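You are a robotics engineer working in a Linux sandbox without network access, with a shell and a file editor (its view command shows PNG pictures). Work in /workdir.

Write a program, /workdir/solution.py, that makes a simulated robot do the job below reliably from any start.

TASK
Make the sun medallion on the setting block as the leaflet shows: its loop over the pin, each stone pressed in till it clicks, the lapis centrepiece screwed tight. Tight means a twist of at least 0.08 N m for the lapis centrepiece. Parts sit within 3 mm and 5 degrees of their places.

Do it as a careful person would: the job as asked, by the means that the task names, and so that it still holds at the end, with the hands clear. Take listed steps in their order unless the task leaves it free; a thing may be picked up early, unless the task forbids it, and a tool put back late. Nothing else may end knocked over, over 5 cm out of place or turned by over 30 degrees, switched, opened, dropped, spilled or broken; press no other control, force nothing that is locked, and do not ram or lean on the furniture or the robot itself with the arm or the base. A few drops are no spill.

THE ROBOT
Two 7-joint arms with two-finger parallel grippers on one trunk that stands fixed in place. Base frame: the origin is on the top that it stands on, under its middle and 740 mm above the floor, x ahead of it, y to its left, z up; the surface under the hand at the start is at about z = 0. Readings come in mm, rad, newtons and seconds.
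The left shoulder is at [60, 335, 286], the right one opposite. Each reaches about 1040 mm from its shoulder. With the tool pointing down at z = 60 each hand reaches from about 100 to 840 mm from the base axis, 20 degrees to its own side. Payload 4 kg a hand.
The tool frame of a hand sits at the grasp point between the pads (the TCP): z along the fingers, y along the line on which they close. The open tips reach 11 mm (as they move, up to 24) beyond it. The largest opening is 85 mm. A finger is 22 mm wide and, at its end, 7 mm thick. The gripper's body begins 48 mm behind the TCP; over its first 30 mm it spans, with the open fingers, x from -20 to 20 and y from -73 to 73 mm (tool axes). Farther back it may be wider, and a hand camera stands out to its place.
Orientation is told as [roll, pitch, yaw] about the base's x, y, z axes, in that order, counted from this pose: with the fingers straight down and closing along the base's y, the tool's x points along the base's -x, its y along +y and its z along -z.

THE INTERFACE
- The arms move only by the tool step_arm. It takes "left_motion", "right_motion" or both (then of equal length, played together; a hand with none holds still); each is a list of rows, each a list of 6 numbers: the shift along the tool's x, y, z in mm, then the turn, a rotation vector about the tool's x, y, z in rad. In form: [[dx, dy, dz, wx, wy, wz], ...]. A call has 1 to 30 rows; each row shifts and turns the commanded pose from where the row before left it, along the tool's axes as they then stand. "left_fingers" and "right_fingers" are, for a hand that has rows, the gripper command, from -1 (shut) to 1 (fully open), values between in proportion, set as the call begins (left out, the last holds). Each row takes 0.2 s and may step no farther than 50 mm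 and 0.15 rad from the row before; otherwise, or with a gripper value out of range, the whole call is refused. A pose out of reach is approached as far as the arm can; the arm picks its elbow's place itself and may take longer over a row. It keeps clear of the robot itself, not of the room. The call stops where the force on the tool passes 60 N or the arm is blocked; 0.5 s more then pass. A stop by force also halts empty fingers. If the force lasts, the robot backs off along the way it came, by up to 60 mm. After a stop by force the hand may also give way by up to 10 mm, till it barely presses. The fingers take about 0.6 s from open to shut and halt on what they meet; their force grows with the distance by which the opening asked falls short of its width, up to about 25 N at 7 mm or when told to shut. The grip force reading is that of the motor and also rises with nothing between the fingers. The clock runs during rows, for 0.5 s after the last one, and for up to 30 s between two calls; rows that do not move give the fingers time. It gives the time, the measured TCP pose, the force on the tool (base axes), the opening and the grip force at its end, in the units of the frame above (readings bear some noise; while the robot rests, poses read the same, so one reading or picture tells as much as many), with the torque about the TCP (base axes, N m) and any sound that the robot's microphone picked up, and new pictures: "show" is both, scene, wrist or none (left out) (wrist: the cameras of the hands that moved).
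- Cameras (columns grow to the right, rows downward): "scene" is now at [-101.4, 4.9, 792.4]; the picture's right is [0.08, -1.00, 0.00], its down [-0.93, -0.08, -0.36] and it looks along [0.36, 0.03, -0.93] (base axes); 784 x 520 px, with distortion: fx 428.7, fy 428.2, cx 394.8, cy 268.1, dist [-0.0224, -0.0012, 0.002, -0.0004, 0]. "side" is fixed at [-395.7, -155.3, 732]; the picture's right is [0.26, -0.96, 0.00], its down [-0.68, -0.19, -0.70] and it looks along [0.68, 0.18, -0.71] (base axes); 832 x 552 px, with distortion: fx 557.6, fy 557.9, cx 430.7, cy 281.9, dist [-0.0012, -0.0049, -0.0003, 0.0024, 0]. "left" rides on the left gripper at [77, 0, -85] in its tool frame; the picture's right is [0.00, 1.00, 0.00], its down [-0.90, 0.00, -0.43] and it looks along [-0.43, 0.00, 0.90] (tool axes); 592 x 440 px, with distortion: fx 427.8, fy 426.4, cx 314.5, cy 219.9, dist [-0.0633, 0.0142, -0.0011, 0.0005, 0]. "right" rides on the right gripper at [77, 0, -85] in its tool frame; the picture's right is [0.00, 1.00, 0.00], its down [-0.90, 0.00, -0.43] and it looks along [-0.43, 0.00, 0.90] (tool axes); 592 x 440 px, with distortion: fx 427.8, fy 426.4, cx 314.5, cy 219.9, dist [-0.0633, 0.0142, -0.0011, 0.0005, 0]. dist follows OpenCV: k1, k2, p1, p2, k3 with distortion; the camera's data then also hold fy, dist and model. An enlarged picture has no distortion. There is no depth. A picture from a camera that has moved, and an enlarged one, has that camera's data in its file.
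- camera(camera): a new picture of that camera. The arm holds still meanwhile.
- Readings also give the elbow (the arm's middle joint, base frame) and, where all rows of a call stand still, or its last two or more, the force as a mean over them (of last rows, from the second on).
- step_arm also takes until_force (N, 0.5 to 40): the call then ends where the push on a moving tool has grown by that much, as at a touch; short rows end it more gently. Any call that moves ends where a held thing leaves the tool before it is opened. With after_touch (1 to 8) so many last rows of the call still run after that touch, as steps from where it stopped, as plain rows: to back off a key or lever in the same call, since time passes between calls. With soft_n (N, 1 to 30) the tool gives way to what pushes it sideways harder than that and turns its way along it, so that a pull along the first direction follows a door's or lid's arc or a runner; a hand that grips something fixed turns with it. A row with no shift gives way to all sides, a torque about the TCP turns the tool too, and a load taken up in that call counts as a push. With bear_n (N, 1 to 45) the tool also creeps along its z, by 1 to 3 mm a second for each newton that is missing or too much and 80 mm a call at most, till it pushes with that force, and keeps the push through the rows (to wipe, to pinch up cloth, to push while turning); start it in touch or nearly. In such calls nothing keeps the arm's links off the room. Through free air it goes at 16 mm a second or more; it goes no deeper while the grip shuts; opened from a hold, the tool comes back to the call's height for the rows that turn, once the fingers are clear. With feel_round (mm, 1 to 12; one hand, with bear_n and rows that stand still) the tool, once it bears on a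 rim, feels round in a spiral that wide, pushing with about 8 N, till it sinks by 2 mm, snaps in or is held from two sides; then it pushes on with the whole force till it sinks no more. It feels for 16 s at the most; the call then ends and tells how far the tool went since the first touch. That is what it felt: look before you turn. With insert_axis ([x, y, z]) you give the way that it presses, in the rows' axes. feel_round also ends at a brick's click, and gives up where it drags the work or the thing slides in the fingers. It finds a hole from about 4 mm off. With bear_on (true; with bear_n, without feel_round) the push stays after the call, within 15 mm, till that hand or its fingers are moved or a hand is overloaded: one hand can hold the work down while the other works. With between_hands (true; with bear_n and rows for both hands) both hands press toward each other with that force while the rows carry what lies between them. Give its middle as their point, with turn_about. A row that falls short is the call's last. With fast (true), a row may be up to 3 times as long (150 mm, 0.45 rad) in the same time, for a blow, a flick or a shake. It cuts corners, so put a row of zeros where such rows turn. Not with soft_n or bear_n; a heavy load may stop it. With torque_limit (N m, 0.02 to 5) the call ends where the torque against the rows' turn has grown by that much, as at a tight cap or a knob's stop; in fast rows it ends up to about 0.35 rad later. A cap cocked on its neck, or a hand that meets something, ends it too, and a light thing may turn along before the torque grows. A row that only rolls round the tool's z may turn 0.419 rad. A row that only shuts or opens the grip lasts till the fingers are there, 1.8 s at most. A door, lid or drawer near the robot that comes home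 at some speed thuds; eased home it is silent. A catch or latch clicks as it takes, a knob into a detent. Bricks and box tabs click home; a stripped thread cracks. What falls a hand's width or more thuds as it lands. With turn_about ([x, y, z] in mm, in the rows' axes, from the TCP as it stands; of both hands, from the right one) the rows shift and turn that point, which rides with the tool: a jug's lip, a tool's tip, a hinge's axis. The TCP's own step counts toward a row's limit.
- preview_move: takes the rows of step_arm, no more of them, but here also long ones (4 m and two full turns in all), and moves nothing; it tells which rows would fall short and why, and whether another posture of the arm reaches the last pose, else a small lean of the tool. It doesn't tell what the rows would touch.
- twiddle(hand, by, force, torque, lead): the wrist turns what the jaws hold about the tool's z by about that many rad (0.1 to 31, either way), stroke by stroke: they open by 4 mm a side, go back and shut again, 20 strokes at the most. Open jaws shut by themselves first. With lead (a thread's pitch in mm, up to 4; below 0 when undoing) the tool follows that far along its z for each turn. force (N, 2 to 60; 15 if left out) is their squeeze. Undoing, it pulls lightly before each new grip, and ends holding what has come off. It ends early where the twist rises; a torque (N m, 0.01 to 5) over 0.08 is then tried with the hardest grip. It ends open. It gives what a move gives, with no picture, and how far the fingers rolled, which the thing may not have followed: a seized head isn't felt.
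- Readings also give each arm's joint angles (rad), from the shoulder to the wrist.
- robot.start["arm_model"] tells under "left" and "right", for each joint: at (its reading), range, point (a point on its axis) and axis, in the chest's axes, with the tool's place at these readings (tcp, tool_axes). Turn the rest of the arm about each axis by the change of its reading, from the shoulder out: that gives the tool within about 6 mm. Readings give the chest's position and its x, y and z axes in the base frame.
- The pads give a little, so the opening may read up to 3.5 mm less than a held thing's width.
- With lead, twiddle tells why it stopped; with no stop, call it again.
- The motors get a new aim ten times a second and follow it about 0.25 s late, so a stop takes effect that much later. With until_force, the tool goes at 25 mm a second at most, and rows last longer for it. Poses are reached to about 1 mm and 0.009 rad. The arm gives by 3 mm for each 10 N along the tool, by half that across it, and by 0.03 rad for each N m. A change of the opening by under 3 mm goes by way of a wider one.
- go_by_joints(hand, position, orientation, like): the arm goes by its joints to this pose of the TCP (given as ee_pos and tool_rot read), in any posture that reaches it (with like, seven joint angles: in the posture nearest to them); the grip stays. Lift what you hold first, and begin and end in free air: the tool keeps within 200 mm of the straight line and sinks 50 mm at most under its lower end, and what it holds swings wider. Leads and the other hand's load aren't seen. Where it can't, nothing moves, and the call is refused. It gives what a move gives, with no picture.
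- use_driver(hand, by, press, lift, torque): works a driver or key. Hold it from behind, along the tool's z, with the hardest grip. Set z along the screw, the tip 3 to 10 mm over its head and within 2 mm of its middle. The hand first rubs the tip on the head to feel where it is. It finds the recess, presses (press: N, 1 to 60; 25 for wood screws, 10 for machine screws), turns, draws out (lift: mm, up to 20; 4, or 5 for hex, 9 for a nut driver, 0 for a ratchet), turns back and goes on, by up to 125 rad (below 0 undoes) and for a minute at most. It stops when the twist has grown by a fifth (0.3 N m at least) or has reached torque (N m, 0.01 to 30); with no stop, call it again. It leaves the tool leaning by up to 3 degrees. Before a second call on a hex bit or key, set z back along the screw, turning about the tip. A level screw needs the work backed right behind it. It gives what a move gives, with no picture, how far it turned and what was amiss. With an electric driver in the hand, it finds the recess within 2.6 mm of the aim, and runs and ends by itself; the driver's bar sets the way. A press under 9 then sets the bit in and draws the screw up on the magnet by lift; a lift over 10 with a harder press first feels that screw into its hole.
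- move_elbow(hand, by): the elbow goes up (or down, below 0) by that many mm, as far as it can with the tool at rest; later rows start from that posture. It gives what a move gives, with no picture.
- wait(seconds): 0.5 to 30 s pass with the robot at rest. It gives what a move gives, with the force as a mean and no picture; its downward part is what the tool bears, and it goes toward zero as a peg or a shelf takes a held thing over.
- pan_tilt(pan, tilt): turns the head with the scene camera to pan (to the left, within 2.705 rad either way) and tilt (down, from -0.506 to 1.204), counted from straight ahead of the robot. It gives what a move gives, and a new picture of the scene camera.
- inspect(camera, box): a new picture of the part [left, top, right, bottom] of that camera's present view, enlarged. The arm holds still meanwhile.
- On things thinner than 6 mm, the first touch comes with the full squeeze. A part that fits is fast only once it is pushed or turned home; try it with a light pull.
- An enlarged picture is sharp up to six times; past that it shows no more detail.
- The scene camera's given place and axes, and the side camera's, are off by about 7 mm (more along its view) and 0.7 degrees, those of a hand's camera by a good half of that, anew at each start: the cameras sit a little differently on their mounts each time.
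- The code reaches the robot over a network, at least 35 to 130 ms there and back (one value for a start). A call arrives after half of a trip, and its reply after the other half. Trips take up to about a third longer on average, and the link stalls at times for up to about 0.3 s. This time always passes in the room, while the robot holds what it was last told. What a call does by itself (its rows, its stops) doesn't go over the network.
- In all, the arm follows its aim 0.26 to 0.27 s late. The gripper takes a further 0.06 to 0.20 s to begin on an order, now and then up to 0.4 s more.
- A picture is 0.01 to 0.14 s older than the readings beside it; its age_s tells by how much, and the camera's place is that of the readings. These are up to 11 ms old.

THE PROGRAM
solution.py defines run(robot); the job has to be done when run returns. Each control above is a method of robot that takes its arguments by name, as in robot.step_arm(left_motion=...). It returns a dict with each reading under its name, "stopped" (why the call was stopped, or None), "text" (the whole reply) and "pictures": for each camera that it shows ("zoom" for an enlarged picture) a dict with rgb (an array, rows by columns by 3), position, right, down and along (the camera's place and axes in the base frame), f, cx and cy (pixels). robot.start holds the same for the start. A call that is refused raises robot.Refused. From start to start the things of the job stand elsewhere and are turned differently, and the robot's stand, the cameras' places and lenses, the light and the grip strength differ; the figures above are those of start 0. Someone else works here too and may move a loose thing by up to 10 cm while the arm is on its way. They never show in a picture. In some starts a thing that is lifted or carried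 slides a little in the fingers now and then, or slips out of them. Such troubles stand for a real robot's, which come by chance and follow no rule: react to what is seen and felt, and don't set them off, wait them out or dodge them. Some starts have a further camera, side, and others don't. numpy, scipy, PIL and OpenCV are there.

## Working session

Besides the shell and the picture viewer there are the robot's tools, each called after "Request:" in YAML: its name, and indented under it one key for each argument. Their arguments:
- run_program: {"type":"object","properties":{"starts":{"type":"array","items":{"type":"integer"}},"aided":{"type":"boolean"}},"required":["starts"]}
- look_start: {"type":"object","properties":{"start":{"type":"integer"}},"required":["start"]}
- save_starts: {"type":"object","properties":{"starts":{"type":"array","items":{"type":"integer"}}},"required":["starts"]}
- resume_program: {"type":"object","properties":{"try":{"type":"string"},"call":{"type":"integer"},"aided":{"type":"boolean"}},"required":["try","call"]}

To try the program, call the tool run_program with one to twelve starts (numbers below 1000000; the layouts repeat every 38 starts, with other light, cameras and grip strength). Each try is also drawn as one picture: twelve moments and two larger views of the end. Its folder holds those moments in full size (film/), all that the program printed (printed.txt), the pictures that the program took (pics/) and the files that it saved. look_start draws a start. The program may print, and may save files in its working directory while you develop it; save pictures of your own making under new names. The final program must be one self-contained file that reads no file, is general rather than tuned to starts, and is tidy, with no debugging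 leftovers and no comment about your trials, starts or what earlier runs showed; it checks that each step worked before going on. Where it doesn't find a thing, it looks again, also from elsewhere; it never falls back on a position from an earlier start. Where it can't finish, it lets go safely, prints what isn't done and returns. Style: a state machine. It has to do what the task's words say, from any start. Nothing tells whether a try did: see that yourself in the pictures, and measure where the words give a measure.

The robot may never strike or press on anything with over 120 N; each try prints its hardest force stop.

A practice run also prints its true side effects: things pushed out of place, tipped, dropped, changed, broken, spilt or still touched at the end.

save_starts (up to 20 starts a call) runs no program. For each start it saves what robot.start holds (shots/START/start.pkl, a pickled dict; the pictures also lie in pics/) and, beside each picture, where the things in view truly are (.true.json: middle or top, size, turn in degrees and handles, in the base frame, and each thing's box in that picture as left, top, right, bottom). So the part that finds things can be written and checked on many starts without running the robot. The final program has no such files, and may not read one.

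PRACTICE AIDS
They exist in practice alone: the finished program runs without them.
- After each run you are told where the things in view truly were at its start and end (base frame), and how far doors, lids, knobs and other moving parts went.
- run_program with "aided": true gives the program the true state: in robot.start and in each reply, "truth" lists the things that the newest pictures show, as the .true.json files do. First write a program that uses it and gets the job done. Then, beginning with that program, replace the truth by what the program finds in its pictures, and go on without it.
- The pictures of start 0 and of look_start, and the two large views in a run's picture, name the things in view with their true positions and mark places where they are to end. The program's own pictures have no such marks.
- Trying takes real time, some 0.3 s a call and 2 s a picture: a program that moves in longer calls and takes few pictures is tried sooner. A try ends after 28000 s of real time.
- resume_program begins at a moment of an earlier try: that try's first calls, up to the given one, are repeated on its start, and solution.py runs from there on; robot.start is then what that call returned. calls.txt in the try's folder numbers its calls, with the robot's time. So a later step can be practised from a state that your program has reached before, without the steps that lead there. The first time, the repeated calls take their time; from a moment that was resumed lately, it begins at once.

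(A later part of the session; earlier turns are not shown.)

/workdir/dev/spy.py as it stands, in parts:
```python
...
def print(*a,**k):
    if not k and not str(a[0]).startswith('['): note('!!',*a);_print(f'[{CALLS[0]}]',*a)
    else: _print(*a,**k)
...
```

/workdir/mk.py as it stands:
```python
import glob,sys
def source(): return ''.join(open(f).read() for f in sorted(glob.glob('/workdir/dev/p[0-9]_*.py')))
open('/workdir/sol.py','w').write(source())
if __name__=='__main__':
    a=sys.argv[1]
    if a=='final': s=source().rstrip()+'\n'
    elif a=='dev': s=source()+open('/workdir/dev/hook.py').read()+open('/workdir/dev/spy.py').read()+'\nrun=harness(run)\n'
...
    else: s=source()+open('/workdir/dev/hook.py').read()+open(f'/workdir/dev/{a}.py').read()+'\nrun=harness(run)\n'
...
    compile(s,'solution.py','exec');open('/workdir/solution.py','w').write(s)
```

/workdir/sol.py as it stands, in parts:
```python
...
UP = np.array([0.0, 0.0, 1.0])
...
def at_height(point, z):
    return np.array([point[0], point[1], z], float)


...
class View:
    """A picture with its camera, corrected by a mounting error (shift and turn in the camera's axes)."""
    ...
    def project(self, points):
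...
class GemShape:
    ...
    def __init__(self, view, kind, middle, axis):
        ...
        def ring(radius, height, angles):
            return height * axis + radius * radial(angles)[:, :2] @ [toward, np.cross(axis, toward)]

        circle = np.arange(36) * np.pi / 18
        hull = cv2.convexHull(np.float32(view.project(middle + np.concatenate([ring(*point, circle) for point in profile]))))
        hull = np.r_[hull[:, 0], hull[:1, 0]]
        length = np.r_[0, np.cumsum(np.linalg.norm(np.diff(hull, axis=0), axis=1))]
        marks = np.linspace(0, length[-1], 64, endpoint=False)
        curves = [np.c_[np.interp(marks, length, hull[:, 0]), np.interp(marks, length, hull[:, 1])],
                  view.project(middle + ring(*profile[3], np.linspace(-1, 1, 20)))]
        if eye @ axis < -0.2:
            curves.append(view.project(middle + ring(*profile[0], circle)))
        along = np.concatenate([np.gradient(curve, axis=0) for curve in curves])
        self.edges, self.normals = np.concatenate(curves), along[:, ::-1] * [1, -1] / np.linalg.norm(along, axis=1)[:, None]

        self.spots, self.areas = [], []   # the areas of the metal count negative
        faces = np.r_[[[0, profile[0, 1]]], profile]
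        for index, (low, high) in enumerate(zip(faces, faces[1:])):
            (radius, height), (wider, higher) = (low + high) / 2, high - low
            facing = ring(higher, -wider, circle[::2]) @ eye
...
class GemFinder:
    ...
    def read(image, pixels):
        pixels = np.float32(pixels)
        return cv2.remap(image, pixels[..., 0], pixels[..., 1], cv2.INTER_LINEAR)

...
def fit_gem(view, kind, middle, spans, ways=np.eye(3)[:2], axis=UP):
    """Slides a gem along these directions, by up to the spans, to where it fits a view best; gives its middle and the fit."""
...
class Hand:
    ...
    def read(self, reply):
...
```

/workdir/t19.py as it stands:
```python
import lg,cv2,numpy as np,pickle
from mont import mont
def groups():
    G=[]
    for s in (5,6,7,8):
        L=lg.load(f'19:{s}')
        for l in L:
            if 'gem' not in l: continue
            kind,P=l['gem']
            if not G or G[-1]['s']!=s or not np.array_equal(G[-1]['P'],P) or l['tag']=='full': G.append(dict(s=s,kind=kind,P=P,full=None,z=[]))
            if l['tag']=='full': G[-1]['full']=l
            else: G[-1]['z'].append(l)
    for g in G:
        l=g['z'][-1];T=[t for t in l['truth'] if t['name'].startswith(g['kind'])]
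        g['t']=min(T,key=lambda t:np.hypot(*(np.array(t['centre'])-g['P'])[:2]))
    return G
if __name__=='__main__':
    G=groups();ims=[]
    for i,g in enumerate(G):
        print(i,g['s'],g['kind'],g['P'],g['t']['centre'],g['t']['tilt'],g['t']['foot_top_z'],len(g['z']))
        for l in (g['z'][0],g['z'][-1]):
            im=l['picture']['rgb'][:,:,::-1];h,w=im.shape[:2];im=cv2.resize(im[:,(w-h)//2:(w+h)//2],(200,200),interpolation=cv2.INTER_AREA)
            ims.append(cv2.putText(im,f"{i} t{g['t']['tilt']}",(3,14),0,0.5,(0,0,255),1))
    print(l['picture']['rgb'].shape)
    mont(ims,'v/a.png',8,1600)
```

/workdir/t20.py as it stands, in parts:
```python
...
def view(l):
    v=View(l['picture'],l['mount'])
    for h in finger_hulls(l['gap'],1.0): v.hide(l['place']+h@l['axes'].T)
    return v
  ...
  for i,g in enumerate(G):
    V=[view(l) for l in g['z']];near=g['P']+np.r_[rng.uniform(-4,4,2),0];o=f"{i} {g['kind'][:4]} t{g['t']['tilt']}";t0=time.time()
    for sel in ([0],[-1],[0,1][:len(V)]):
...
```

View /workdir/v/a.png

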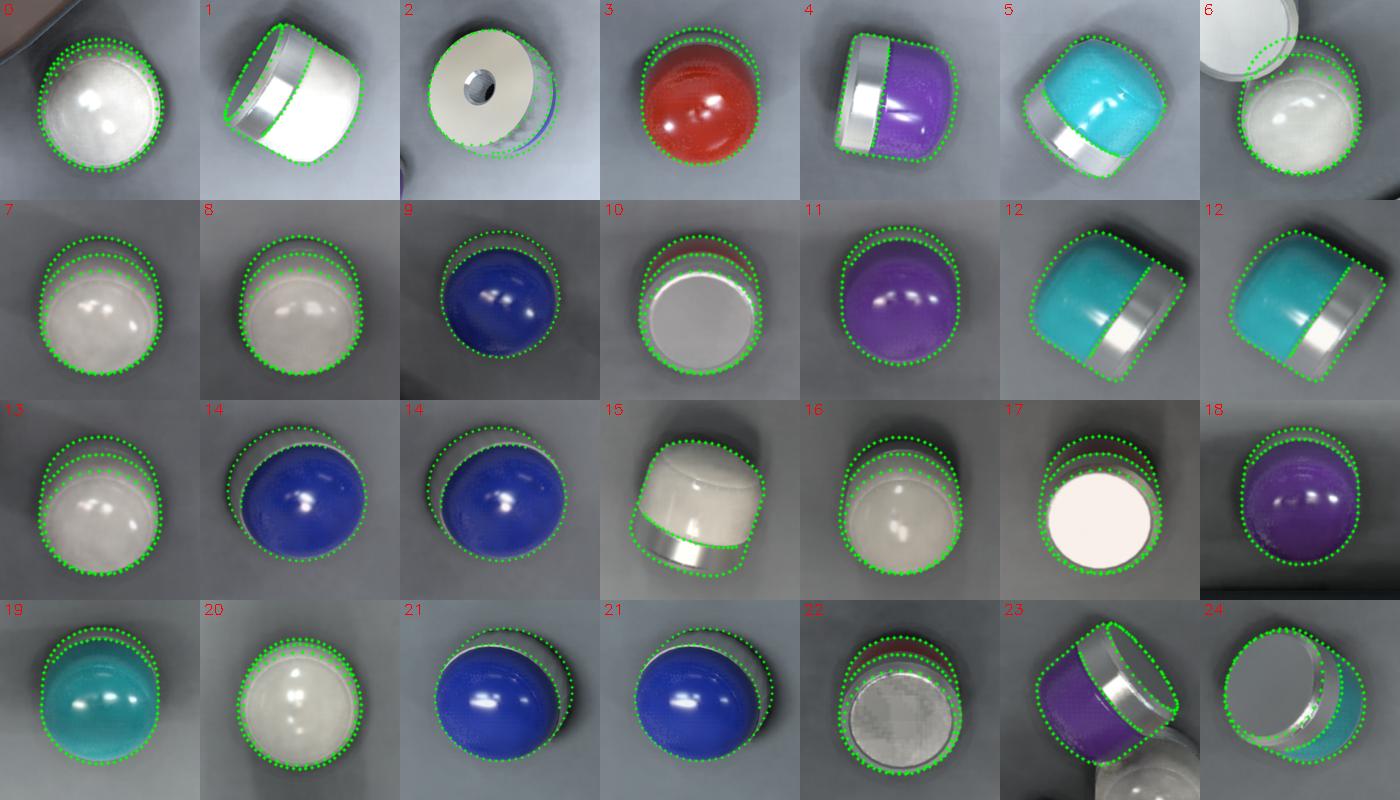

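```bash
cd /workdir; python3 - <<'E'
def sub(f,a,b,c=1):
    s=open(f).read();assert a in s,(f,a);open(f,'w').write(s.replace(a,b,c))
sub('dev/p3_fit.py','''            curves.append(view.project(middle + ring(*profile[0], circle)))''','''            curves.append(view.project(middle + ring(*profile[0], np.linspace(-1.2, 1.2, 20))))''')
E
cat > t21.py <<'E'
from t20 import *
import sol
G=groups()
def grey(v):
    v=View(dict(v.picture,rgb=np.repeat(v.rgb.max(2)[...,None],3,2)),v.m);return v
for i,g in enumerate(G):
    if g['t']['tilt'] not in(0,180) or (g['kind']!='howlite' and g['t']['tilt']==0): continue
    o=f"{i} {g['kind'][:4]} t{g['t']['tilt']}"
    for l in g['z']:
        l=dict(l,picture=dict(l['picture'],rgb=np.repeat(l['picture']['rgb'].max(2)[...,None],3,2)))
        v=view(l);r=[fit_gem(v,'howlite',at_height(g['P'],7.5),(3,3),axis=a)[1] for a in (UP,-UP)]
        o+=f' | {r[0]:.2f} {r[1]-r[0]:+.2f}'
    print(o)
E
python3 t21.py
```

```text
0 howl t0 | 0.63 -0.09 | 0.31 -0.05 | 0.22 -0.07
6 howl t0 | 0.46 -0.03 | 0.61 -0.05 | 0.39 -0.01 | 0.46 -0.16
7 howl t0 | 0.55 +0.07 | 0.54 +0.03 | 0.64 -0.14
8 howl t0 | 0.60 +0.07 | 0.64 -0.03 | 0.60 +0.00 | 0.68 -0.16
10 carn t180 | 0.55 +0.15 | 0.42 +0.05 | 0.44 +0.03 | 0.47 +0.24
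13 howl t0 | 0.53 +0.05 | 0.58 -0.02 | 0.56 +0.02 | 0.61 -0.14
16 howl t0 | 0.62 -0.05 | 0.57 -0.04 | 0.61 -0.07 | 0.60 -0.16
17 carn t180 | 0.42 +0.12 | 0.44 +0.10 | 0.42 +0.09 | 0.42 +0.09
20 howl t0 | 0.66 -0.04 | 0.33 -0.03 | 0.43 -0.02 | 0.62 +0.00
22 carn t180 | 0.53 +0.12 | 0.46 +0.05 | 0.46 +0.03 | 0.50 +0.14
```

```bash
cd /workdir && ls && wc -l dev/*.py && cat mk.py && cat dev/p1*.py
```

```text
dev
dev_bak1
lg.py
lib0.py
mk.py
mont.py
pics
runs
shots
sol.py
solution.py
start0
t1.py
t10.py
t11.py
t12.py
t13.py
t14.py
t15.py
t16.py
t17.py
t18.py
t19.py
t2.py
t20.py
t21.py
t3.py
t4.py
t5.py
t6.py
t7.py
t8.py
t9.py
tr.sh
v
x10.npy
x10b.npy
x10c.npy
x14.npy
    43 dev/base.py
    27 dev/e1.py
    17 dev/e10.py
    10 dev/e11.py
    20 dev/e2.py
    29 dev/e3.py
    26 dev/e4.py
    27 dev/e5.py
    21 dev/e6.py
    28 dev/e7.py
    23 dev/e8.py
    20 dev/e9.py
     7 dev/ex.py
    58 dev/hook.py
    49 dev/kin.py
    99 dev/p1_head.py
   239 dev/p2_vision.py
   273 dev/p3_fit.py
   124 dev/p4_body.py
   356 dev/p5_plan.py
   649 dev/p6_job.py
    66 dev/spy.py
    38 dev/x1.py
  2249 total
import glob,sys
def source(): return ''.join(open(f).read() for f in sorted(glob.glob('/workdir/dev/p[0-9]_*.py')))
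open('/workdir/sol.py','w').write(source())
if __name__=='__main__':
    a=sys.argv[1]
    if a=='final': s=source().rstrip()+'\n'
    elif a=='dev': s=source()+open('/workdir/dev/hook.py').read()+open('/workdir/dev/spy.py').read()+'\nrun=harness(run)\n'
    elif a[0]=='x': s=source()+open('/workdir/dev/hook.py').read()+open('/workdir/dev/spy.py').read()+open(f'/workdir/dev/{a}.py').read()+'\nrun=harness(run)\n'
    else: s=source()+open('/workdir/dev/hook.py').read()+open(f'/workdir/dev/{a}.py').read()+'\nrun=harness(run)\n'
    if a[0] in 'dx' and len(sys.argv)>2: s=s.replace('RESUME=None',f'RESUME=({sys.argv[2]!r},{sys.argv[3]},{(sys.argv[4:] or ["find"])[0]!r})')
    compile(s,'solution.py','exec');open('/workdir/solution.py','w').write(s)
"""Assembles the sun medallion: plate on the setting block, eight stones, lapis centrepiece.

Lengths are in mm and angles in rad, in the robot's base frame unless said otherwise.
"""
from functools import cached_property

import cv2
import numpy as np
from scipy.ndimage import map_coordinates
from scipy.optimize import least_squares
from scipy.sparse.csgraph import dijkstra
from scipy.spatial.transform import Rotation

# ---------------------------------------------------------------------------- the parts

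BLOCK_TOP, BLOCK_RADIUS = 46.0, 71.1
PIN_TOP = BLOCK_TOP + 8.4
PINS = ((62.0, 0.0), (52.5, np.radians(101.25)), (52.5, np.radians(-101.25)))  # radius, bearing; loop pin first

PLATE_RADIUS, PLATE_REACH, PLATE_EDGE = 49.5, 69.5, 2.6
LONG_RAY, SHORT_RAY = (68.45, 5.6, 0.5), (61.45, 5.7, 0.5)  # tip radius, half widths at r = 47 and at the tip
LOOP_AT, LOOP_OUTER, LOOP_INNER = 62.0, 7.3, 4.1
SEAT_CIRCLE, SEAT_FLOOR, SEAT_RIM = 36.4, 3.0, 7.3
HUB_TOP, STUD_TOP, THREAD_START = 13.0, 20.0, 18.5

# A gem's profile as (radius, height); the fourth point is where its colour begins above the metal base.
STONE_PROFILE = np.array([(7.3, 0), (8, 1), (8, 4.6), (7.75, 4.6), (7.75, 11.2), (7.2, 12.6), (5.9, 13.6), (3.5, 14.6), (0, 15)])
LAPIS_PROFILE = np.array([(13.6, 0), (13.9, 1), (13.9, 9.6), (13, 9.6), (13, 14), (12, 16.2), (9.8, 17.9), (5.8, 19.4), (0, 20)])

TIGHT_TORQUE = 0.15  # N m; at least 0.08 is asked for

# The leaflet's steps in their order: the stone, and its seat's bearing from the loop in degrees.
SEATS = (("carnelian", 22.5), ("carnelian", -22.5), ("howlite", 67.5), ("howlite", -67.5),
         ("turquoise", 112.5), ("turquoise", -112.5), ("amethyst", 157.5), ("amethyst", -157.5))

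# Direction of each gem's tint against grey, as the angle of (log red/green, log blue/green) in degrees.
HUES = {"carnelian": -12, "amethyst": 58, "lapis": 106, "turquoise": 179}
BRASS_HUE = -75

LEAFLET_HALF, LEAFLET_RUN, LEAFLET_TOP, LEAFLET_DEPTH = 210.0, 134.0, 265.0, 193.0

# ---------------------------------------------------------------------------- the robot

TOOL_DOWN = np.diag([-1.0, 1.0, -1.0])
UP = np.array([0.0, 0.0, 1.0])
FULL_GAP = 85.0
CAMERA_AT = np.array([77.0, 0.0, -85.0])  # a hand's camera in its tool frame, and its right, down and along
CAMERA_AXES = np.array([[0.0, 1.0, 0.0], [-0.902, 0.0, -0.432], [-0.432, 0.0, 0.902]]).T


# ---------------------------------------------------------------------------- geometry

def turn(angle):
    """Rotation about the vertical."""
    c, s = np.cos(angle), np.sin(angle)
    return np.array([[c, -s, 0.0], [s, c, 0.0], [0.0, 0.0, 1.0]])


def rotation(vector):
    return Rotation.from_rotvec(vector).as_matrix()


def wrap(angle):
    return (angle + np.pi) % (2 * np.pi) - np.pi


def radial(angle):
    """Level unit vectors at the given bearings."""
    angle = np.asarray(angle, float)
    return np.stack([np.cos(angle), np.sin(angle), np.zeros_like(angle)], -1)


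def unit(vector):
    return vector / (np.linalg.norm(vector) + 1e-12)


def at_height(point, z):
    return np.array([point[0], point[1], z], float)


def level_distance(a, b):
    return np.linalg.norm((np.asarray(a)[..., :2] - np.asarray(b)[..., :2]), axis=-1)


def tool_axes(yaw, lean=0.0):
    """Axes of a tool that points down, turned by yaw and leant about the line on which it closes."""
    return turn(yaw) @ rotation([0.0, lean, 0.0]) @ TOOL_DOWN


def tip_reach(gap):
    """How far the fingertips stand beyond the TCP at this opening."""
    return float(np.interp(gap, [0, 17, 29, 51, 70, 85], [23.7, 24.1, 23.6, 20.8, 16.2, 10.8]))


def chain(start, end, radius, count):
    """Balls (x, y, z, radius) along a line."""
    return np.c_[np.linspace(start, end, count), np.full(count, float(radius))]
```

```bash
cd /workdir && cat dev/p2*.py
```

```text
# ---------------------------------------------------------------------------- pictures

class View:
    """A picture with its camera, corrected by a mounting error (shift and turn in the camera's axes)."""

    def __init__(self, picture, mount=None):
        self.rgb = picture["rgb"]
        self.focal = np.array([picture["f"], picture.get("fy", picture["f"])])
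        self.centre = np.array([picture["cx"], picture["cy"]])
        self.dist = picture.get("dist")
        self.given_origin = np.array(picture["position"], float)
        self.given_axes = Rotation.from_matrix(
            np.array([picture["right"], picture["down"], picture["along"]]).T).as_matrix()
        self.set_mount(np.zeros(6) if mount is None else mount)
        self.clear = np.full(self.rgb.shape[:2], 255, np.uint8)

    @cached_property
    def grey(self):
        return table_grey(self.rgb, self.clear > 0)

    def set_mount(self, mount):
        self.origin = self.given_origin + self.given_axes @ mount[:3]
        self.axes = self.given_axes @ rotation(mount[3:])

    def project(self, points):
        local = (np.asarray(points, float) - self.origin) @ self.axes
        depth = np.maximum(local[..., 2], 1.0)
        x, y = np.clip(local[..., 0] / depth, -2.2, 2.2), np.clip(local[..., 1] / depth, -2.2, 2.2)
        if self.dist is not None:
            k1, k2, p1, p2, _ = self.dist
            r = np.minimum(x * x + y * y, 1.6)
            gain = 1 + k1 * r + k2 * r * r
            x, y = x * gain + 2 * p1 * x * y + p2 * (r + 2 * x * x), y * gain + p1 * (r + 2 * y * y) + 2 * p2 * x * y
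        return np.stack([x, y], -1) * self.focal + self.centre

    def hide(self, corners):
        """Marks what lies behind a convex body as not seen."""
        corners = corners[(corners - self.origin) @ self.axes[:, 2] > 10]
        if len(corners) >= 3:
            cv2.fillConvexPoly(self.clear, cv2.convexHull(np.int32(np.round(self.project(corners)))), 0)

    def hide_balls(self, balls):
        """Marks what lies behind these balls as not seen."""
        ring = radial(np.arange(10) * np.pi / 5)
        for ball in balls:
            ray = ball[:3] - self.origin
            if ray @ self.axes[:, 2] > ball[3]:
                across = np.linalg.svd(ray[None])[2][1:]
                self.hide(ball[:3] + ball[3] * ring[:, :2] @ across)

    def sees(self, pixels, border=2):
        height, width = self.clear.shape
        u, v = pixels[..., 0], pixels[..., 1]
        inside = (u >= border) & (v >= border) & (u < width - 1 - border) & (v < height - 1 - border)
        return inside & (self.clear[np.clip(v, 0, height - 1).astype(int), np.clip(u, 0, width - 1).astype(int)] > 0)

    def from_above(self, middle, half, z, step):
        """The plane at height z redrawn as a map: colours, where it is seen, and each cell's place."""
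        offsets = np.arange(-half, half + step / 2, step)
        x, y = np.meshgrid(middle[0] + offsets, middle[1] + offsets)
        places = np.dstack([x, y, np.full_like(x, z)])
        pixels = self.project(places).astype(np.float32)
        cell = step * self.focal[0] / np.linalg.norm(at_height(middle, z) - self.origin)
        source = cv2.GaussianBlur(self.rgb, (0, 0), max(0.5, 0.4 * cell))
        colours = cv2.remap(source, pixels[..., 0], pixels[..., 1], cv2.INTER_LINEAR, borderMode=cv2.BORDER_REPLICATE)
        return colours, self.sees(pixels), places


def sample(image, pixels):
    return map_coordinates(image, [pixels[..., 1], pixels[..., 0]], order=1, mode="nearest")


def tint(colours, grey):
    """Log ratios against a grey: red to green, blue to green, and brightness."""
    logs = np.log((np.asarray(colours, np.float32) + 10) / (np.asarray(grey, np.float32) + 10))
    return logs[..., 0] - logs[..., 1], logs[..., 2] - logs[..., 1], logs.mean(-1)


def has_hue(red, blue, hue, strength, spread=23):
    off = wrap(np.arctan2(blue, red) - np.radians(hue))
    return (np.abs(off) < np.radians(spread)) & (np.hypot(red, blue) > strength)


def table_grey(colours, seen=None):
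    """The colour of the bare table: the median of the nearly neutral, middling bright pixels."""
    colours = (colours.reshape(-1, 3) if seen is None else colours[seen])[::5].astype(np.float32)
    red, blue, _ = tint(colours, [128, 133, 139])
    plain = (np.hypot(red, blue) < 0.14) & (colours[:, 1] > 75) & (colours[:, 1] < 200)
    return np.median(colours[plain], 0) if plain.sum() > 20 else np.array([135.0, 140.0, 146.0])


def ring_kernel(inner, outer, step):
    n = int(np.ceil(outer / step))
    r = np.hypot(*np.mgrid[-n:n + 1, -n:n + 1]) * step
    kernel = ((r >= inner) & (r <= outer)).astype(np.float32)
    return kernel / kernel.sum()


def share(mask, inner, outer, step):
    """For each cell, how much of the ring round it lies in the mask."""
    return cv2.filter2D(mask.astype(np.float32), -1, ring_kernel(inner, outer, step), borderType=cv2.BORDER_CONSTANT)


# ---------------------------------------------------------------------------- finding things roughly

class Leaflet:
    """The standing card, by the middle of its foot and the level direction in which it leans away."""

    def __init__(self, foot, facing):
        self.foot, self.facing = at_height(foot, 0.0), facing
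        self.back, self.side = radial(facing), radial(facing + np.pi / 2)

    def corners(self, margin=0.0):
        top = self.back * LEAFLET_RUN + UP * (LEAFLET_TOP + margin)
        return np.array([self.foot + s * (LEAFLET_HALF + margin) * self.side + p
                         for s in (-1, 1) for p in (-margin * self.back, top, LEAFLET_DEPTH * self.back)])


def find_leaflet(view):
    """Fits the card's bright face; None if nothing like it is in view."""
    grey = view.grey
    red, blue, bright = tint(cv2.GaussianBlur(view.rgb, (0, 0), 1.0), grey)
    paper = np.clip(bright / 0.25, 0, 1) * (np.hypot(red, blue) < 0.17)
    seen = (view.clear > 0).astype(np.float32)
    slope = np.hypot(LEAFLET_RUN, LEAFLET_TOP)

    def border(inset):
        across, up = np.linspace(-1, 1, 16) * (LEAFLET_HALF - inset), np.linspace(inset, slope - inset, 10)
        return np.array([(a, u) for a in across for u in up[[0, -1]]] + [(a, u) for a in across[[0, -1]] for u in up])

    def score(poses, inset):
        back, side = radial(poses[:, 2])[:, None], radial(poses[:, 2] + np.pi / 2)[:, None]
        foot = np.c_[poses[:, :2], np.zeros(len(poses))][:, None]
        means = []
        for spots in (border(inset), border(-inset)):
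            points = foot + side * spots[:, :1] + (back * LEAFLET_RUN + UP * LEAFLET_TOP) * spots[:, 1:] / slope
            pixels = view.project(points)
            weight = view.sees(pixels)
            means.append((sample(paper * seen, pixels) * weight).sum(1) / (weight.sum(1) + 8))
        return means[0] - means[1]

    best, value = np.array([420.0, 0.0, 0.0]), 0.0
    for span, swing, counts, inset in ((330, 1.2, (27, 27, 17), 22), (36, 0.16, (11, 11, 11), 10), (9, 0.04, (7, 7, 9), 5)):
        spreads = [np.linspace(-s, s, n) for s, n in zip((span, span, swing), counts)]
        poses = best + np.stack(np.meshgrid(*spreads), -1).reshape(-1, 3)
        values = score(poses, inset)
        best, value = poses[values.argmax()], values.max()
    return Leaflet(best[:2], best[2]) if value > 0.3 else None


def find_block(view, middle, half):
    """The middle of the block's brown top, or None."""
    step = 3.0
    colours, seen, places = view.from_above(middle, half, BLOCK_TOP, step)
    red, blue, bright = tint(colours, table_grey(colours, seen))
    brown = (red - blue > 0.16) & (red - blue < 0.75) & (red > 0.07) & (bright < -0.2) & seen
    score = share(brown, 0, BLOCK_RADIUS - 3, step) - share(brown, BLOCK_RADIUS + 5, BLOCK_RADIUS + 25, step)
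    best = np.unravel_index(score.argmax(), score.shape)
    return places[best] if score[best] > 0.5 else None


def plate_shape(x, y):
    """Whether points in the plate's own axes (x toward the loop) lie on it."""
    r, bearing = np.hypot(x, y), np.arctan2(y, x)
    ray = np.round(bearing / (np.pi / 8)).astype(int)
    along, across = r * np.cos(bearing - ray * np.pi / 8), np.abs(r * np.sin(bearing - ray * np.pi / 8))
    tip = np.where(ray % 2, SHORT_RAY[0], LONG_RAY[0])
    on_ray = (ray != 0) & (along < tip) & (across < 0.5 + 5.2 * (tip - along) / (tip - 47))
    loop = np.hypot(x - LOOP_AT, y)
    on_loop = (loop > LOOP_INNER) & ((loop < LOOP_OUTER) | ((np.abs(y) < 2.7) & (x > 0) & (x < LOOP_AT)))
    return (r < PLATE_RADIUS) | on_ray | on_loop


def brass_mask(colours, grey):
    red, blue, bright = tint(colours, grey)
    glare = (colours.min(-1) > 235) | ((colours[..., 1] > 235) & (blue < -0.12))
    return has_hue(red, blue, BRASS_HUE, 0.33) | glare


def find_plate(view, middle, half, z=0.0):
    """The plate's middle, the bearing of its loop and how clearly that stands out; None if it isn't seen."""
    step = 2.0
    colours, seen, places = view.from_above(middle, half + 90, z + PLATE_EDGE, step)
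    grey = view.grey
    brass = brass_mask(colours, grey) & seen
    tinted = brass & (colours.min(-1) <= 235)
    score = (share(brass, 0, 48, step) - 3 * share(seen & ~brass, 0, 46, step) * 0.5
             - 2 * share(brass, 72, 84, step) - (share(tinted, 0, 60, step) < 0.1))
    score[np.abs(places[..., :2] - middle[:2]).max(-1) > half] = -9
    best = np.unravel_index(score.argmax(), score.shape)
    if score[best] < 0.2:
        return None

    # The rays and the loop settle the turn, and with it the middle.
    centre, step = places[best], 0.5
    colours, seen, places = view.from_above(centre, 84, z + PLATE_EDGE, step)
    vote = cv2.GaussianBlur(np.where(seen, brass_mask(colours, grey) - 0.5, 0).astype(np.float32), (0, 0), 1.0)
    radii, bearings = np.arange(50.0, 71.0)[:, None], np.arange(360) * np.pi / 180
    x, y = radii * np.cos(bearings), radii * np.sin(bearings)
    template = np.fft.rfft(plate_shape(x, y) - 0.5).conj()
    shifts = np.stack(np.meshgrid(*[np.arange(-9, 9.1, 1.5)] * 2), -1).reshape(-1, 2)
    matches = np.array([np.fft.irfft(np.fft.rfft(sample(vote, (np.dstack([x, y]) + s + 84) / step)) * template).sum(0)
                        for s in shifts]) / (x.size / 4)
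    shift, degree = np.unravel_index(matches.argmax(), matches.shape)
    rival = matches[shift][np.abs(wrap(bearings - bearings[degree])) > 0.25].max()
    return at_height(centre[:2] + shifts[shift], z), wrap(bearings[degree]), matches.max() - rival


def find_gems(view, middle, half, step):
    """The stones and the centrepiece that lie on the grey table, as (kind, place)."""
    colours, seen, places = view.from_above(middle, half, 9.0, step)
    grey = table_grey(colours, seen)
    red, blue, bright = tint(colours, grey)
    plain = seen & (np.hypot(red, blue) < 0.09) & (bright > -0.75)
    filled = np.where(plain[..., None], colours, np.uint8(grey))
    small = cv2.resize(filled, None, fx=step / 3, fy=step / 3, interpolation=cv2.INTER_AREA)
    ground = cv2.resize(cv2.medianBlur(small, 15), colours.shape[1::-1])
    red, blue, bright = tint(colours, ground)
    masks = {kind: has_hue(red, blue, hue, 0.3) & (bright > -1.3) for kind, hue in HUES.items()}
    masks["howlite"] = (bright > 0.16) & (np.hypot(red, blue) < 0.2)
    found = []
    for kind, mask in masks.items():
        radius = 13.0 if kind == "lapis" else 8.0
        mask = cv2.morphologyEx(np.uint8(mask & seen), cv2.MORPH_CLOSE, np.uint8(ring_kernel(0, 2.5, step) > 0))
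        count, labels, stats, _ = cv2.connectedComponentsWithStats(mask)
        for label in range(1, count):
            area = stats[label, cv2.CC_STAT_AREA] * step ** 2 / (np.pi * radius ** 2)
            if not 0.35 < area < 2.6 or stats[label, 2:4].max() * step > 4 * radius:
                continue
            blob = labels == label
            place = places[blob].mean(0)
            away = level_distance(places, place)
            around = (away > radius + 8) & (away < radius + 18)
            if (plain & around).sum() > 0.3 * around.sum() and (plain & around).sum() > 0.5 * (seen & around).sum():
                if kind != "howlite" or (bright[around & plain] > 0.12).mean() < 0.15:
                    found.append((kind, at_height(place, 0.0)))
    return found
```

```bash
cd /workdir && cat dev/p3*.py
```

```text
# ---------------------------------------------------------------------------- measuring things closely

def match_edges(view, contrast, points, tangents, outward, reach, floor):
    """Looks across a body's outline, up to reach mm, for where the contrast image falls off.

    Gives which points found an edge and, for those, the edge's pixel and its outward normal.
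    """
    pixels = view.project(points)
    along = view.project(points + 0.2 * tangents) - pixels
    normals = along[:, ::-1] * [1, -1] / (np.linalg.norm(along, axis=1, keepdims=True) + 1e-9)
    normals *= np.sign(((view.project(points + 0.2 * outward) - pixels) * normals).sum(1))[:, None]
    width = max(3.0, reach * view.focal[0] / np.linalg.norm(points.mean(0) - view.origin))
    offsets = np.arange(-width - 2, width + 2.01, 0.5)
    fall = -np.gradient(sample(contrast, pixels[:, None] + normals[:, None] * offsets[:, None]), axis=1) * 2
    peak = fall[:, 4:-4].argmax(1) + 4
    height = fall[np.arange(len(fall)), peak]
    weights = np.clip(fall - 0.5 * height[:, None], 0, None) * (np.abs(offsets - offsets[peak, None]) < 2.6)
    edges = pixels + normals * ((weights * offsets).sum(1) / (weights.sum(1) + 1e-9))[:, None]
    found = (height > floor) & view.sees(pixels, 4) & view.sees(edges, 4)
    return found, edges[found], normals[found]


def edge_gaps(view, points, match):
    """How far, in pixels, the outline's points lie outside the edges that they were matched with."""
    found, edges, normals = match
    return ((view.project(points[found]) - edges) * normals).sum(1)


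def settle(residuals, guess):
    return least_squares(residuals, guess, loss="soft_l1", f_scale=0.5, x_scale="jac", max_nfev=25).x


def plate_outline():
    """Points on the plate's rim in its own axes, and their outward normals."""
    points, normals = [], []
    for ray in range(1, 16):
        tip, foot, end = SHORT_RAY if ray % 2 else LONG_RAY
        axes = turn(ray * np.pi / 8)
        for s in (-1, 1):
            normal = np.array([foot - end, s * (tip - 47), 0])
            for part in np.linspace(0.3, 0.8, 4 if ray % 2 else 7):
                points.append(axes @ [47 + (tip - 47) * part, s * (foot + (end - foot) * part), 0])
                normals.append(axes @ normal / np.linalg.norm(normal))
    between = radial([(ray + 0.5) * np.pi / 8 + nudge for ray in range(16) for nudge in (-0.03, 0, 0.03)])
    outer = radial(np.linspace(-2.3, 2.3, 16))
    return (np.r_[points, PLATE_RADIUS * between, [LOOP_AT, 0, 0] + LOOP_OUTER * outer] + PLATE_EDGE * UP,
            np.r_[normals, between, outer])


PLATE_RIM, PLATE_NORMALS = plate_outline()


def brass_contrast(view):
    rgb = view.rgb.astype(np.float32)
    return cv2.GaussianBlur(rgb[..., 1] - rgb[..., 2] + 1.5 * np.clip(rgb.mean(2) - 205, 0, None), (0, 0), 0.8)


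def fit_plate(view, place, axes, free, reaches=(3.0, 1.5, 0.8, 0.6)):
    """Fits the plate's pose, lying flat or, if free, in all six ways.

    Gives place, axes and the part of the outline in view that fits.
    """
    contrast = brass_contrast(view)
    moves = np.eye(6) if free else np.eye(6)[[0, 1, 5]]

    def pose(x):
        change = x[:-1] @ moves
        return place + change[:3], rotation(change[3:]) @ axes

    for reach in reaches:
        rim, outward = place + PLATE_RIM @ axes.T, PLATE_NORMALS @ axes.T
        match = match_edges(view, contrast, rim, np.cross(axes[:, 2], outward), outward, reach, 2.5)
        if match[0].sum() < 40:
            return place, axes, 0.0

        def residuals(x):
            moved, turned = pose(x)
            return np.r_[edge_gaps(view, moved + PLATE_RIM @ turned.T, match) + x[-1], x[-1]]

        x = settle(residuals, np.zeros(len(moves) + 1))
        gaps = residuals(x)[:-1]
        place, axes = pose(x)
    pixel = np.linalg.norm(place - view.origin) / view.focal[0]
    return place, axes, (np.abs(gaps) * pixel < 0.35).sum() / max(view.sees(view.project(rim), 4).sum(), 60)


def fit_mount(views, centre):
    """A hand camera's mounting error and the block's middle, from several views of the block's rim.

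    Gives mount, middle and the smallest part of the rim that fits in any of the views.
    """
    contrasts = [cv2.GaussianBlur(view.rgb[..., 0].astype(np.float32) - view.rgb[..., 2], (0, 0), 1.0) for view in views]
    ring = radial(np.arange(144) * np.pi / 72)
    # On the side toward the camera the block's flank blurs the rim.
    arcs = [ring[ring @ (view.origin - centre) < BLOCK_RADIUS - 8] for view in views]
    spread = np.array([4, 4, 4, 0.007, 0.007, 0.007])

    def rims(x):
        for view in views:
            view.set_mount(x[:6])
        return [at_height(x[6:8], BLOCK_TOP) + BLOCK_RADIUS * arc for arc in arcs]

    def gaps(x):
        return [edge_gaps(view, rim, match) + x[8] for view, rim, match in zip(views, rims(x), matches)]

    x = np.r_[np.zeros(6), centre[:2], 0.0]
    for reach in (12, 5, 2, 1, 1):
        matches = [match_edges(view, contrast, rim, np.cross(UP, arc), arc, reach, 1.0)
                   for view, contrast, rim, arc in zip(views, contrasts, rims(x), arcs)]
        x = settle(lambda x: np.concatenate(gaps(x) + [x[:6] / spread, 3 * x[8:]]), x)
    fits = [(np.abs(gap) < 1.5).sum() / len(arc) for gap, arc in zip(gaps(x), arcs)]
    return x[:6], at_height(x[6:8], BLOCK_TOP), min(fits)


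def find_pins(views, centre):
    """The bearing of the block's loop pin, from the pins' bright tips, and how clearly it stands out."""
    step, half = 0.25, 70.0
    spots = []
    for view in views:
        colours, seen, _ = view.from_above(centre, half, PIN_TOP, step)
        light = np.log(colours[..., 2].astype(np.float32) + 20)
        lump = cv2.morphologyEx(light, cv2.MORPH_TOPHAT, np.uint8(ring_kernel(0, 3.0, step) > 0))
        spots.append(cv2.GaussianBlur(lump, (0, 0), 0.7 / step) * seen)
    spots = np.mean(np.sqrt(spots), 0) ** 2
    bearings = np.arange(1440) * np.pi / 720
    score = sum(np.sqrt(sample(spots, (radius * radial(bearings + offset)[:, :2] + half) / step)) for radius, offset in PINS)
    best = bearings[score.argmax()]
    rival = score[np.abs(wrap(bearings - best)) > 0.15].max()
    weights = np.clip(score - 0.9 * score.max(), 0, None) * (np.abs(wrap(bearings - best)) < 0.05)
    return wrap(best + (weights * wrap(bearings - best)).sum() / weights.sum()), score.max() / rival


def gem_profile(kind):
    """A gem's profile as (radius, height over its middle)."""
    profile = LAPIS_PROFILE if kind == "lapis" else STONE_PROFILE
    return profile - [0, profile[-1, 1] / 2]


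def rest_height(kind, axis):
    """How high a gem's middle is over what it lies on, when its axis points this way."""
    return (gem_profile(kind) @ [np.hypot(*axis[:2]), -axis[2]]).max()


class GemShape:
    """What a view shows of a gem in a given pose: its edges, and spots on its stone and on its metal base."""

    def __init__(self, view, kind, middle, axis):
        profile, eye = gem_profile(kind), unit(view.origin - middle)
        toward = unit(eye - axis * (eye @ axis))

        def ring(radius, height, angles):
            return height * axis + radius * radial(angles)[:, :2] @ [toward, np.cross(axis, toward)]

        circle = np.arange(36) * np.pi / 18
        hull = cv2.convexHull(np.float32(view.project(middle + np.concatenate([ring(*point, circle) for point in profile]))))
        hull = np.r_[hull[:, 0], hull[:1, 0]]
        length = np.r_[0, np.cumsum(np.linalg.norm(np.diff(hull, axis=0), axis=1))]
        marks = np.linspace(0, length[-1], 64, endpoint=False)
        curves = [np.c_[np.interp(marks, length, hull[:, 0]), np.interp(marks, length, hull[:, 1])],
                  view.project(middle + ring(*profile[3], np.linspace(-1, 1, 20)))]
        if eye @ axis < -0.2:
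            curves.append(view.project(middle + ring(*profile[0], np.linspace(-1.2, 1.2, 20))))
        along = np.concatenate([np.gradient(curve, axis=0) for curve in curves])
        self.edges, self.normals = np.concatenate(curves), along[:, ::-1] * [1, -1] / np.linalg.norm(along, axis=1)[:, None]

        self.spots, self.areas = [], []   # the areas of the metal count negative
        faces = np.r_[[[0, profile[0, 1]]], profile]
        for index, (low, high) in enumerate(zip(faces, faces[1:])):
            (radius, height), (wider, higher) = (low + high) / 2, high - low
            facing = ring(higher, -wider, circle[::2]) @ eye
            shown = facing > 0.2 * np.hypot(wider, higher)
            self.spots.append(view.project(middle + ring(radius, height, circle[::2])[shown]))
            self.areas.append(facing[shown] * radius * (1 if index > 3 else -1))
        self.spots, self.areas = np.concatenate(self.spots), np.concatenate(self.areas)
        self.areas /= np.abs(self.areas).sum()


class GemFinder:
    """Rates poses of a gem by the edges and colours in one view."""

    def __init__(self, view, near, blur):
        self.view = view
        pixel = np.linalg.norm(near - view.origin) / view.focal[0]
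        sigma = max(1.0, blur / pixel)
        smooth = cv2.GaussianBlur(view.rgb.astype(np.float32), (0, 0), sigma)
        logs = np.log(smooth + 25) * sigma * (view.clear > 0)[..., None]
        seen = cv2.erode(view.clear, np.ones((5, 5), np.uint8))[..., None] > 0
        self.slopes = [np.float32(np.gradient(logs, axis=axis) * seen) for axis in (1, 0)]
        red, blue, _ = tint(smooth, view.grey)
        self.tints = {kind: np.float32(has_hue(red, blue, hue, 0.24) & seen[..., 0]) for kind, hue in HUES.items()}
        self.tinted = sum(self.tints.values())

    @staticmethod
    def read(image, pixels):
        pixels = np.float32(pixels)
        return cv2.remap(image, pixels[..., 0], pixels[..., 1], cv2.INTER_LINEAR)

    def rate(self, kind, middle, axis, shifts):
        """How well the picture fits the gem at each of these shifts from its middle."""
        shape = GemShape(self.view, kind, middle, axis)
        moves = (self.view.project(middle + shifts) - self.view.project(middle))[:, None]
        right, down = [self.read(slope, shape.edges + moves) for slope in self.slopes]
        x, y = np.float32(shape.normals.T[..., None])
        across, along = [np.sqrt((part * part).sum(-1)) for part in (right * x + down * y, down * x - right * y)]
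        edges = (across - along) / (across + along + 0.03)
        return (edges - 0.2).sum(1) / 84 + 0.2 + 0.4 * self.read(self.tinted, shape.spots + moves) @ shape.areas

    def shares(self, kind, middle, axis):
        """How much of the gem's outline is covered by its stone, and by each kind's colour there."""
        shape = GemShape(self.view, kind, middle, axis)
        areas = np.clip(shape.areas, 0, None)
        return np.array([areas.sum()] + [self.read(mask, shape.spots[None])[0] @ areas for mask in self.tints.values()])


def grid(spans, step, ways):
    """Shifts along these directions, by up to the spans."""
    return np.stack(np.meshgrid(*[np.arange(-(s // step), s // step + 1) * step for s in spans]), -1).reshape(-1, len(spans)) @ ways


def fit_gem(view, kind, middle, spans, ways=np.eye(3)[:2], axis=UP):
    """Slides a gem along these directions, by up to the spans, to where it fits a view best; gives its middle and the fit."""
    for reach, step in ((spans, 0.4), ((0.45, 0.45), 0.08)):
        shifts = grid(reach, step, ways)
        scores = GemFinder(view, middle, step / 2 + 0.05).rate(kind, middle, axis, shifts)
        middle = middle + shifts[scores.argmax()]
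    return middle, scores.max()


def tilted(tilt, bearings):
    return np.sin(tilt) * radial(bearings) + np.cos(tilt) * UP


# The ways in which a gem can lie on the table: upright, on its side, on the slope of its crown or upside down.
RESTING = np.r_[[UP], tilted(np.pi / 2, np.arange(30) * np.pi / 15), tilted(2.3, np.arange(20) * np.pi / 10), [-UP]]
LEANING = np.concatenate([tilted(tilt, np.arange(n) * 2 * np.pi / n) for tilt, n in ((0.35, 8), (0.7, 14), (1.15, 20), (1.95, 20), (2.75, 8))])


def pose_gem(views, kind, near, on_table):
    """Finds how a gem of this size lies near a point: on the table, or else at any height and tilt.

    Gives its middle, its axis, the fit and the kind that its colour tells.
    """
    def best(axis, middle, spans, step):
        middle = at_height(middle, rest_height(kind, axis)) if on_table else middle
        shifts = grid(spans, step, np.eye(3)[:len(spans)])
        scores = np.mean([finder.rate(kind, middle, axis, shifts) for finder in finders], 0)
        return scores.max(), middle + shifts[scores.argmax()], axis

    finders = [GemFinder(view, near, 0.45) for view in views]
    axes, spans = (RESTING, (8, 8)) if on_table else (np.r_[RESTING, LEANING], (5, 5, 5))
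    poses = sorted((best(axis, near, spans, 0.8 if on_table else 1.1) for axis in axes), key=lambda pose: -pose[0])
    finders = [GemFinder(view, near, 0.18) for view in views]
    nudges = (0.0, -0.07, 0.07)
    score, middle, axis = max((best(turn(nudge) @ axis, middle, (0.9,) * len(spans), 0.29) for _, middle, axis in poses[:6]
                               for nudge in nudges), key=lambda pose: pose[0])
    stone, *tints = np.sum([finder.shares(kind, middle, axis) for finder in finders], 0)
    return middle, axis, score, list(HUES)[np.argmax(tints)] if max(tints) > 0.25 * stone else "howlite"


def kind_at(view, point, radius):
    """The kind of gem whose colour the picture shows round a point, if any."""
    spots = point + np.concatenate([r * radial(np.arange(12) * np.pi / 6) for r in np.linspace(0.2, 1, 5) * radius])
    pixels = view.project(spots)
    columns, rows = np.int32(pixels[view.sees(pixels)]).T
    if len(rows) < 20:
        return None
    red, blue, _ = tint(view.rgb[rows, columns], view.grey)
    shares = {kind: has_hue(red, blue, hue, 0.3).mean() for kind, hue in HUES.items()}
    shares["howlite"] = (np.hypot(red, blue) < 0.25).mean()
    kind = max(shares, key=shares.get)
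    return kind if shares[kind] > 0.5 else None
```

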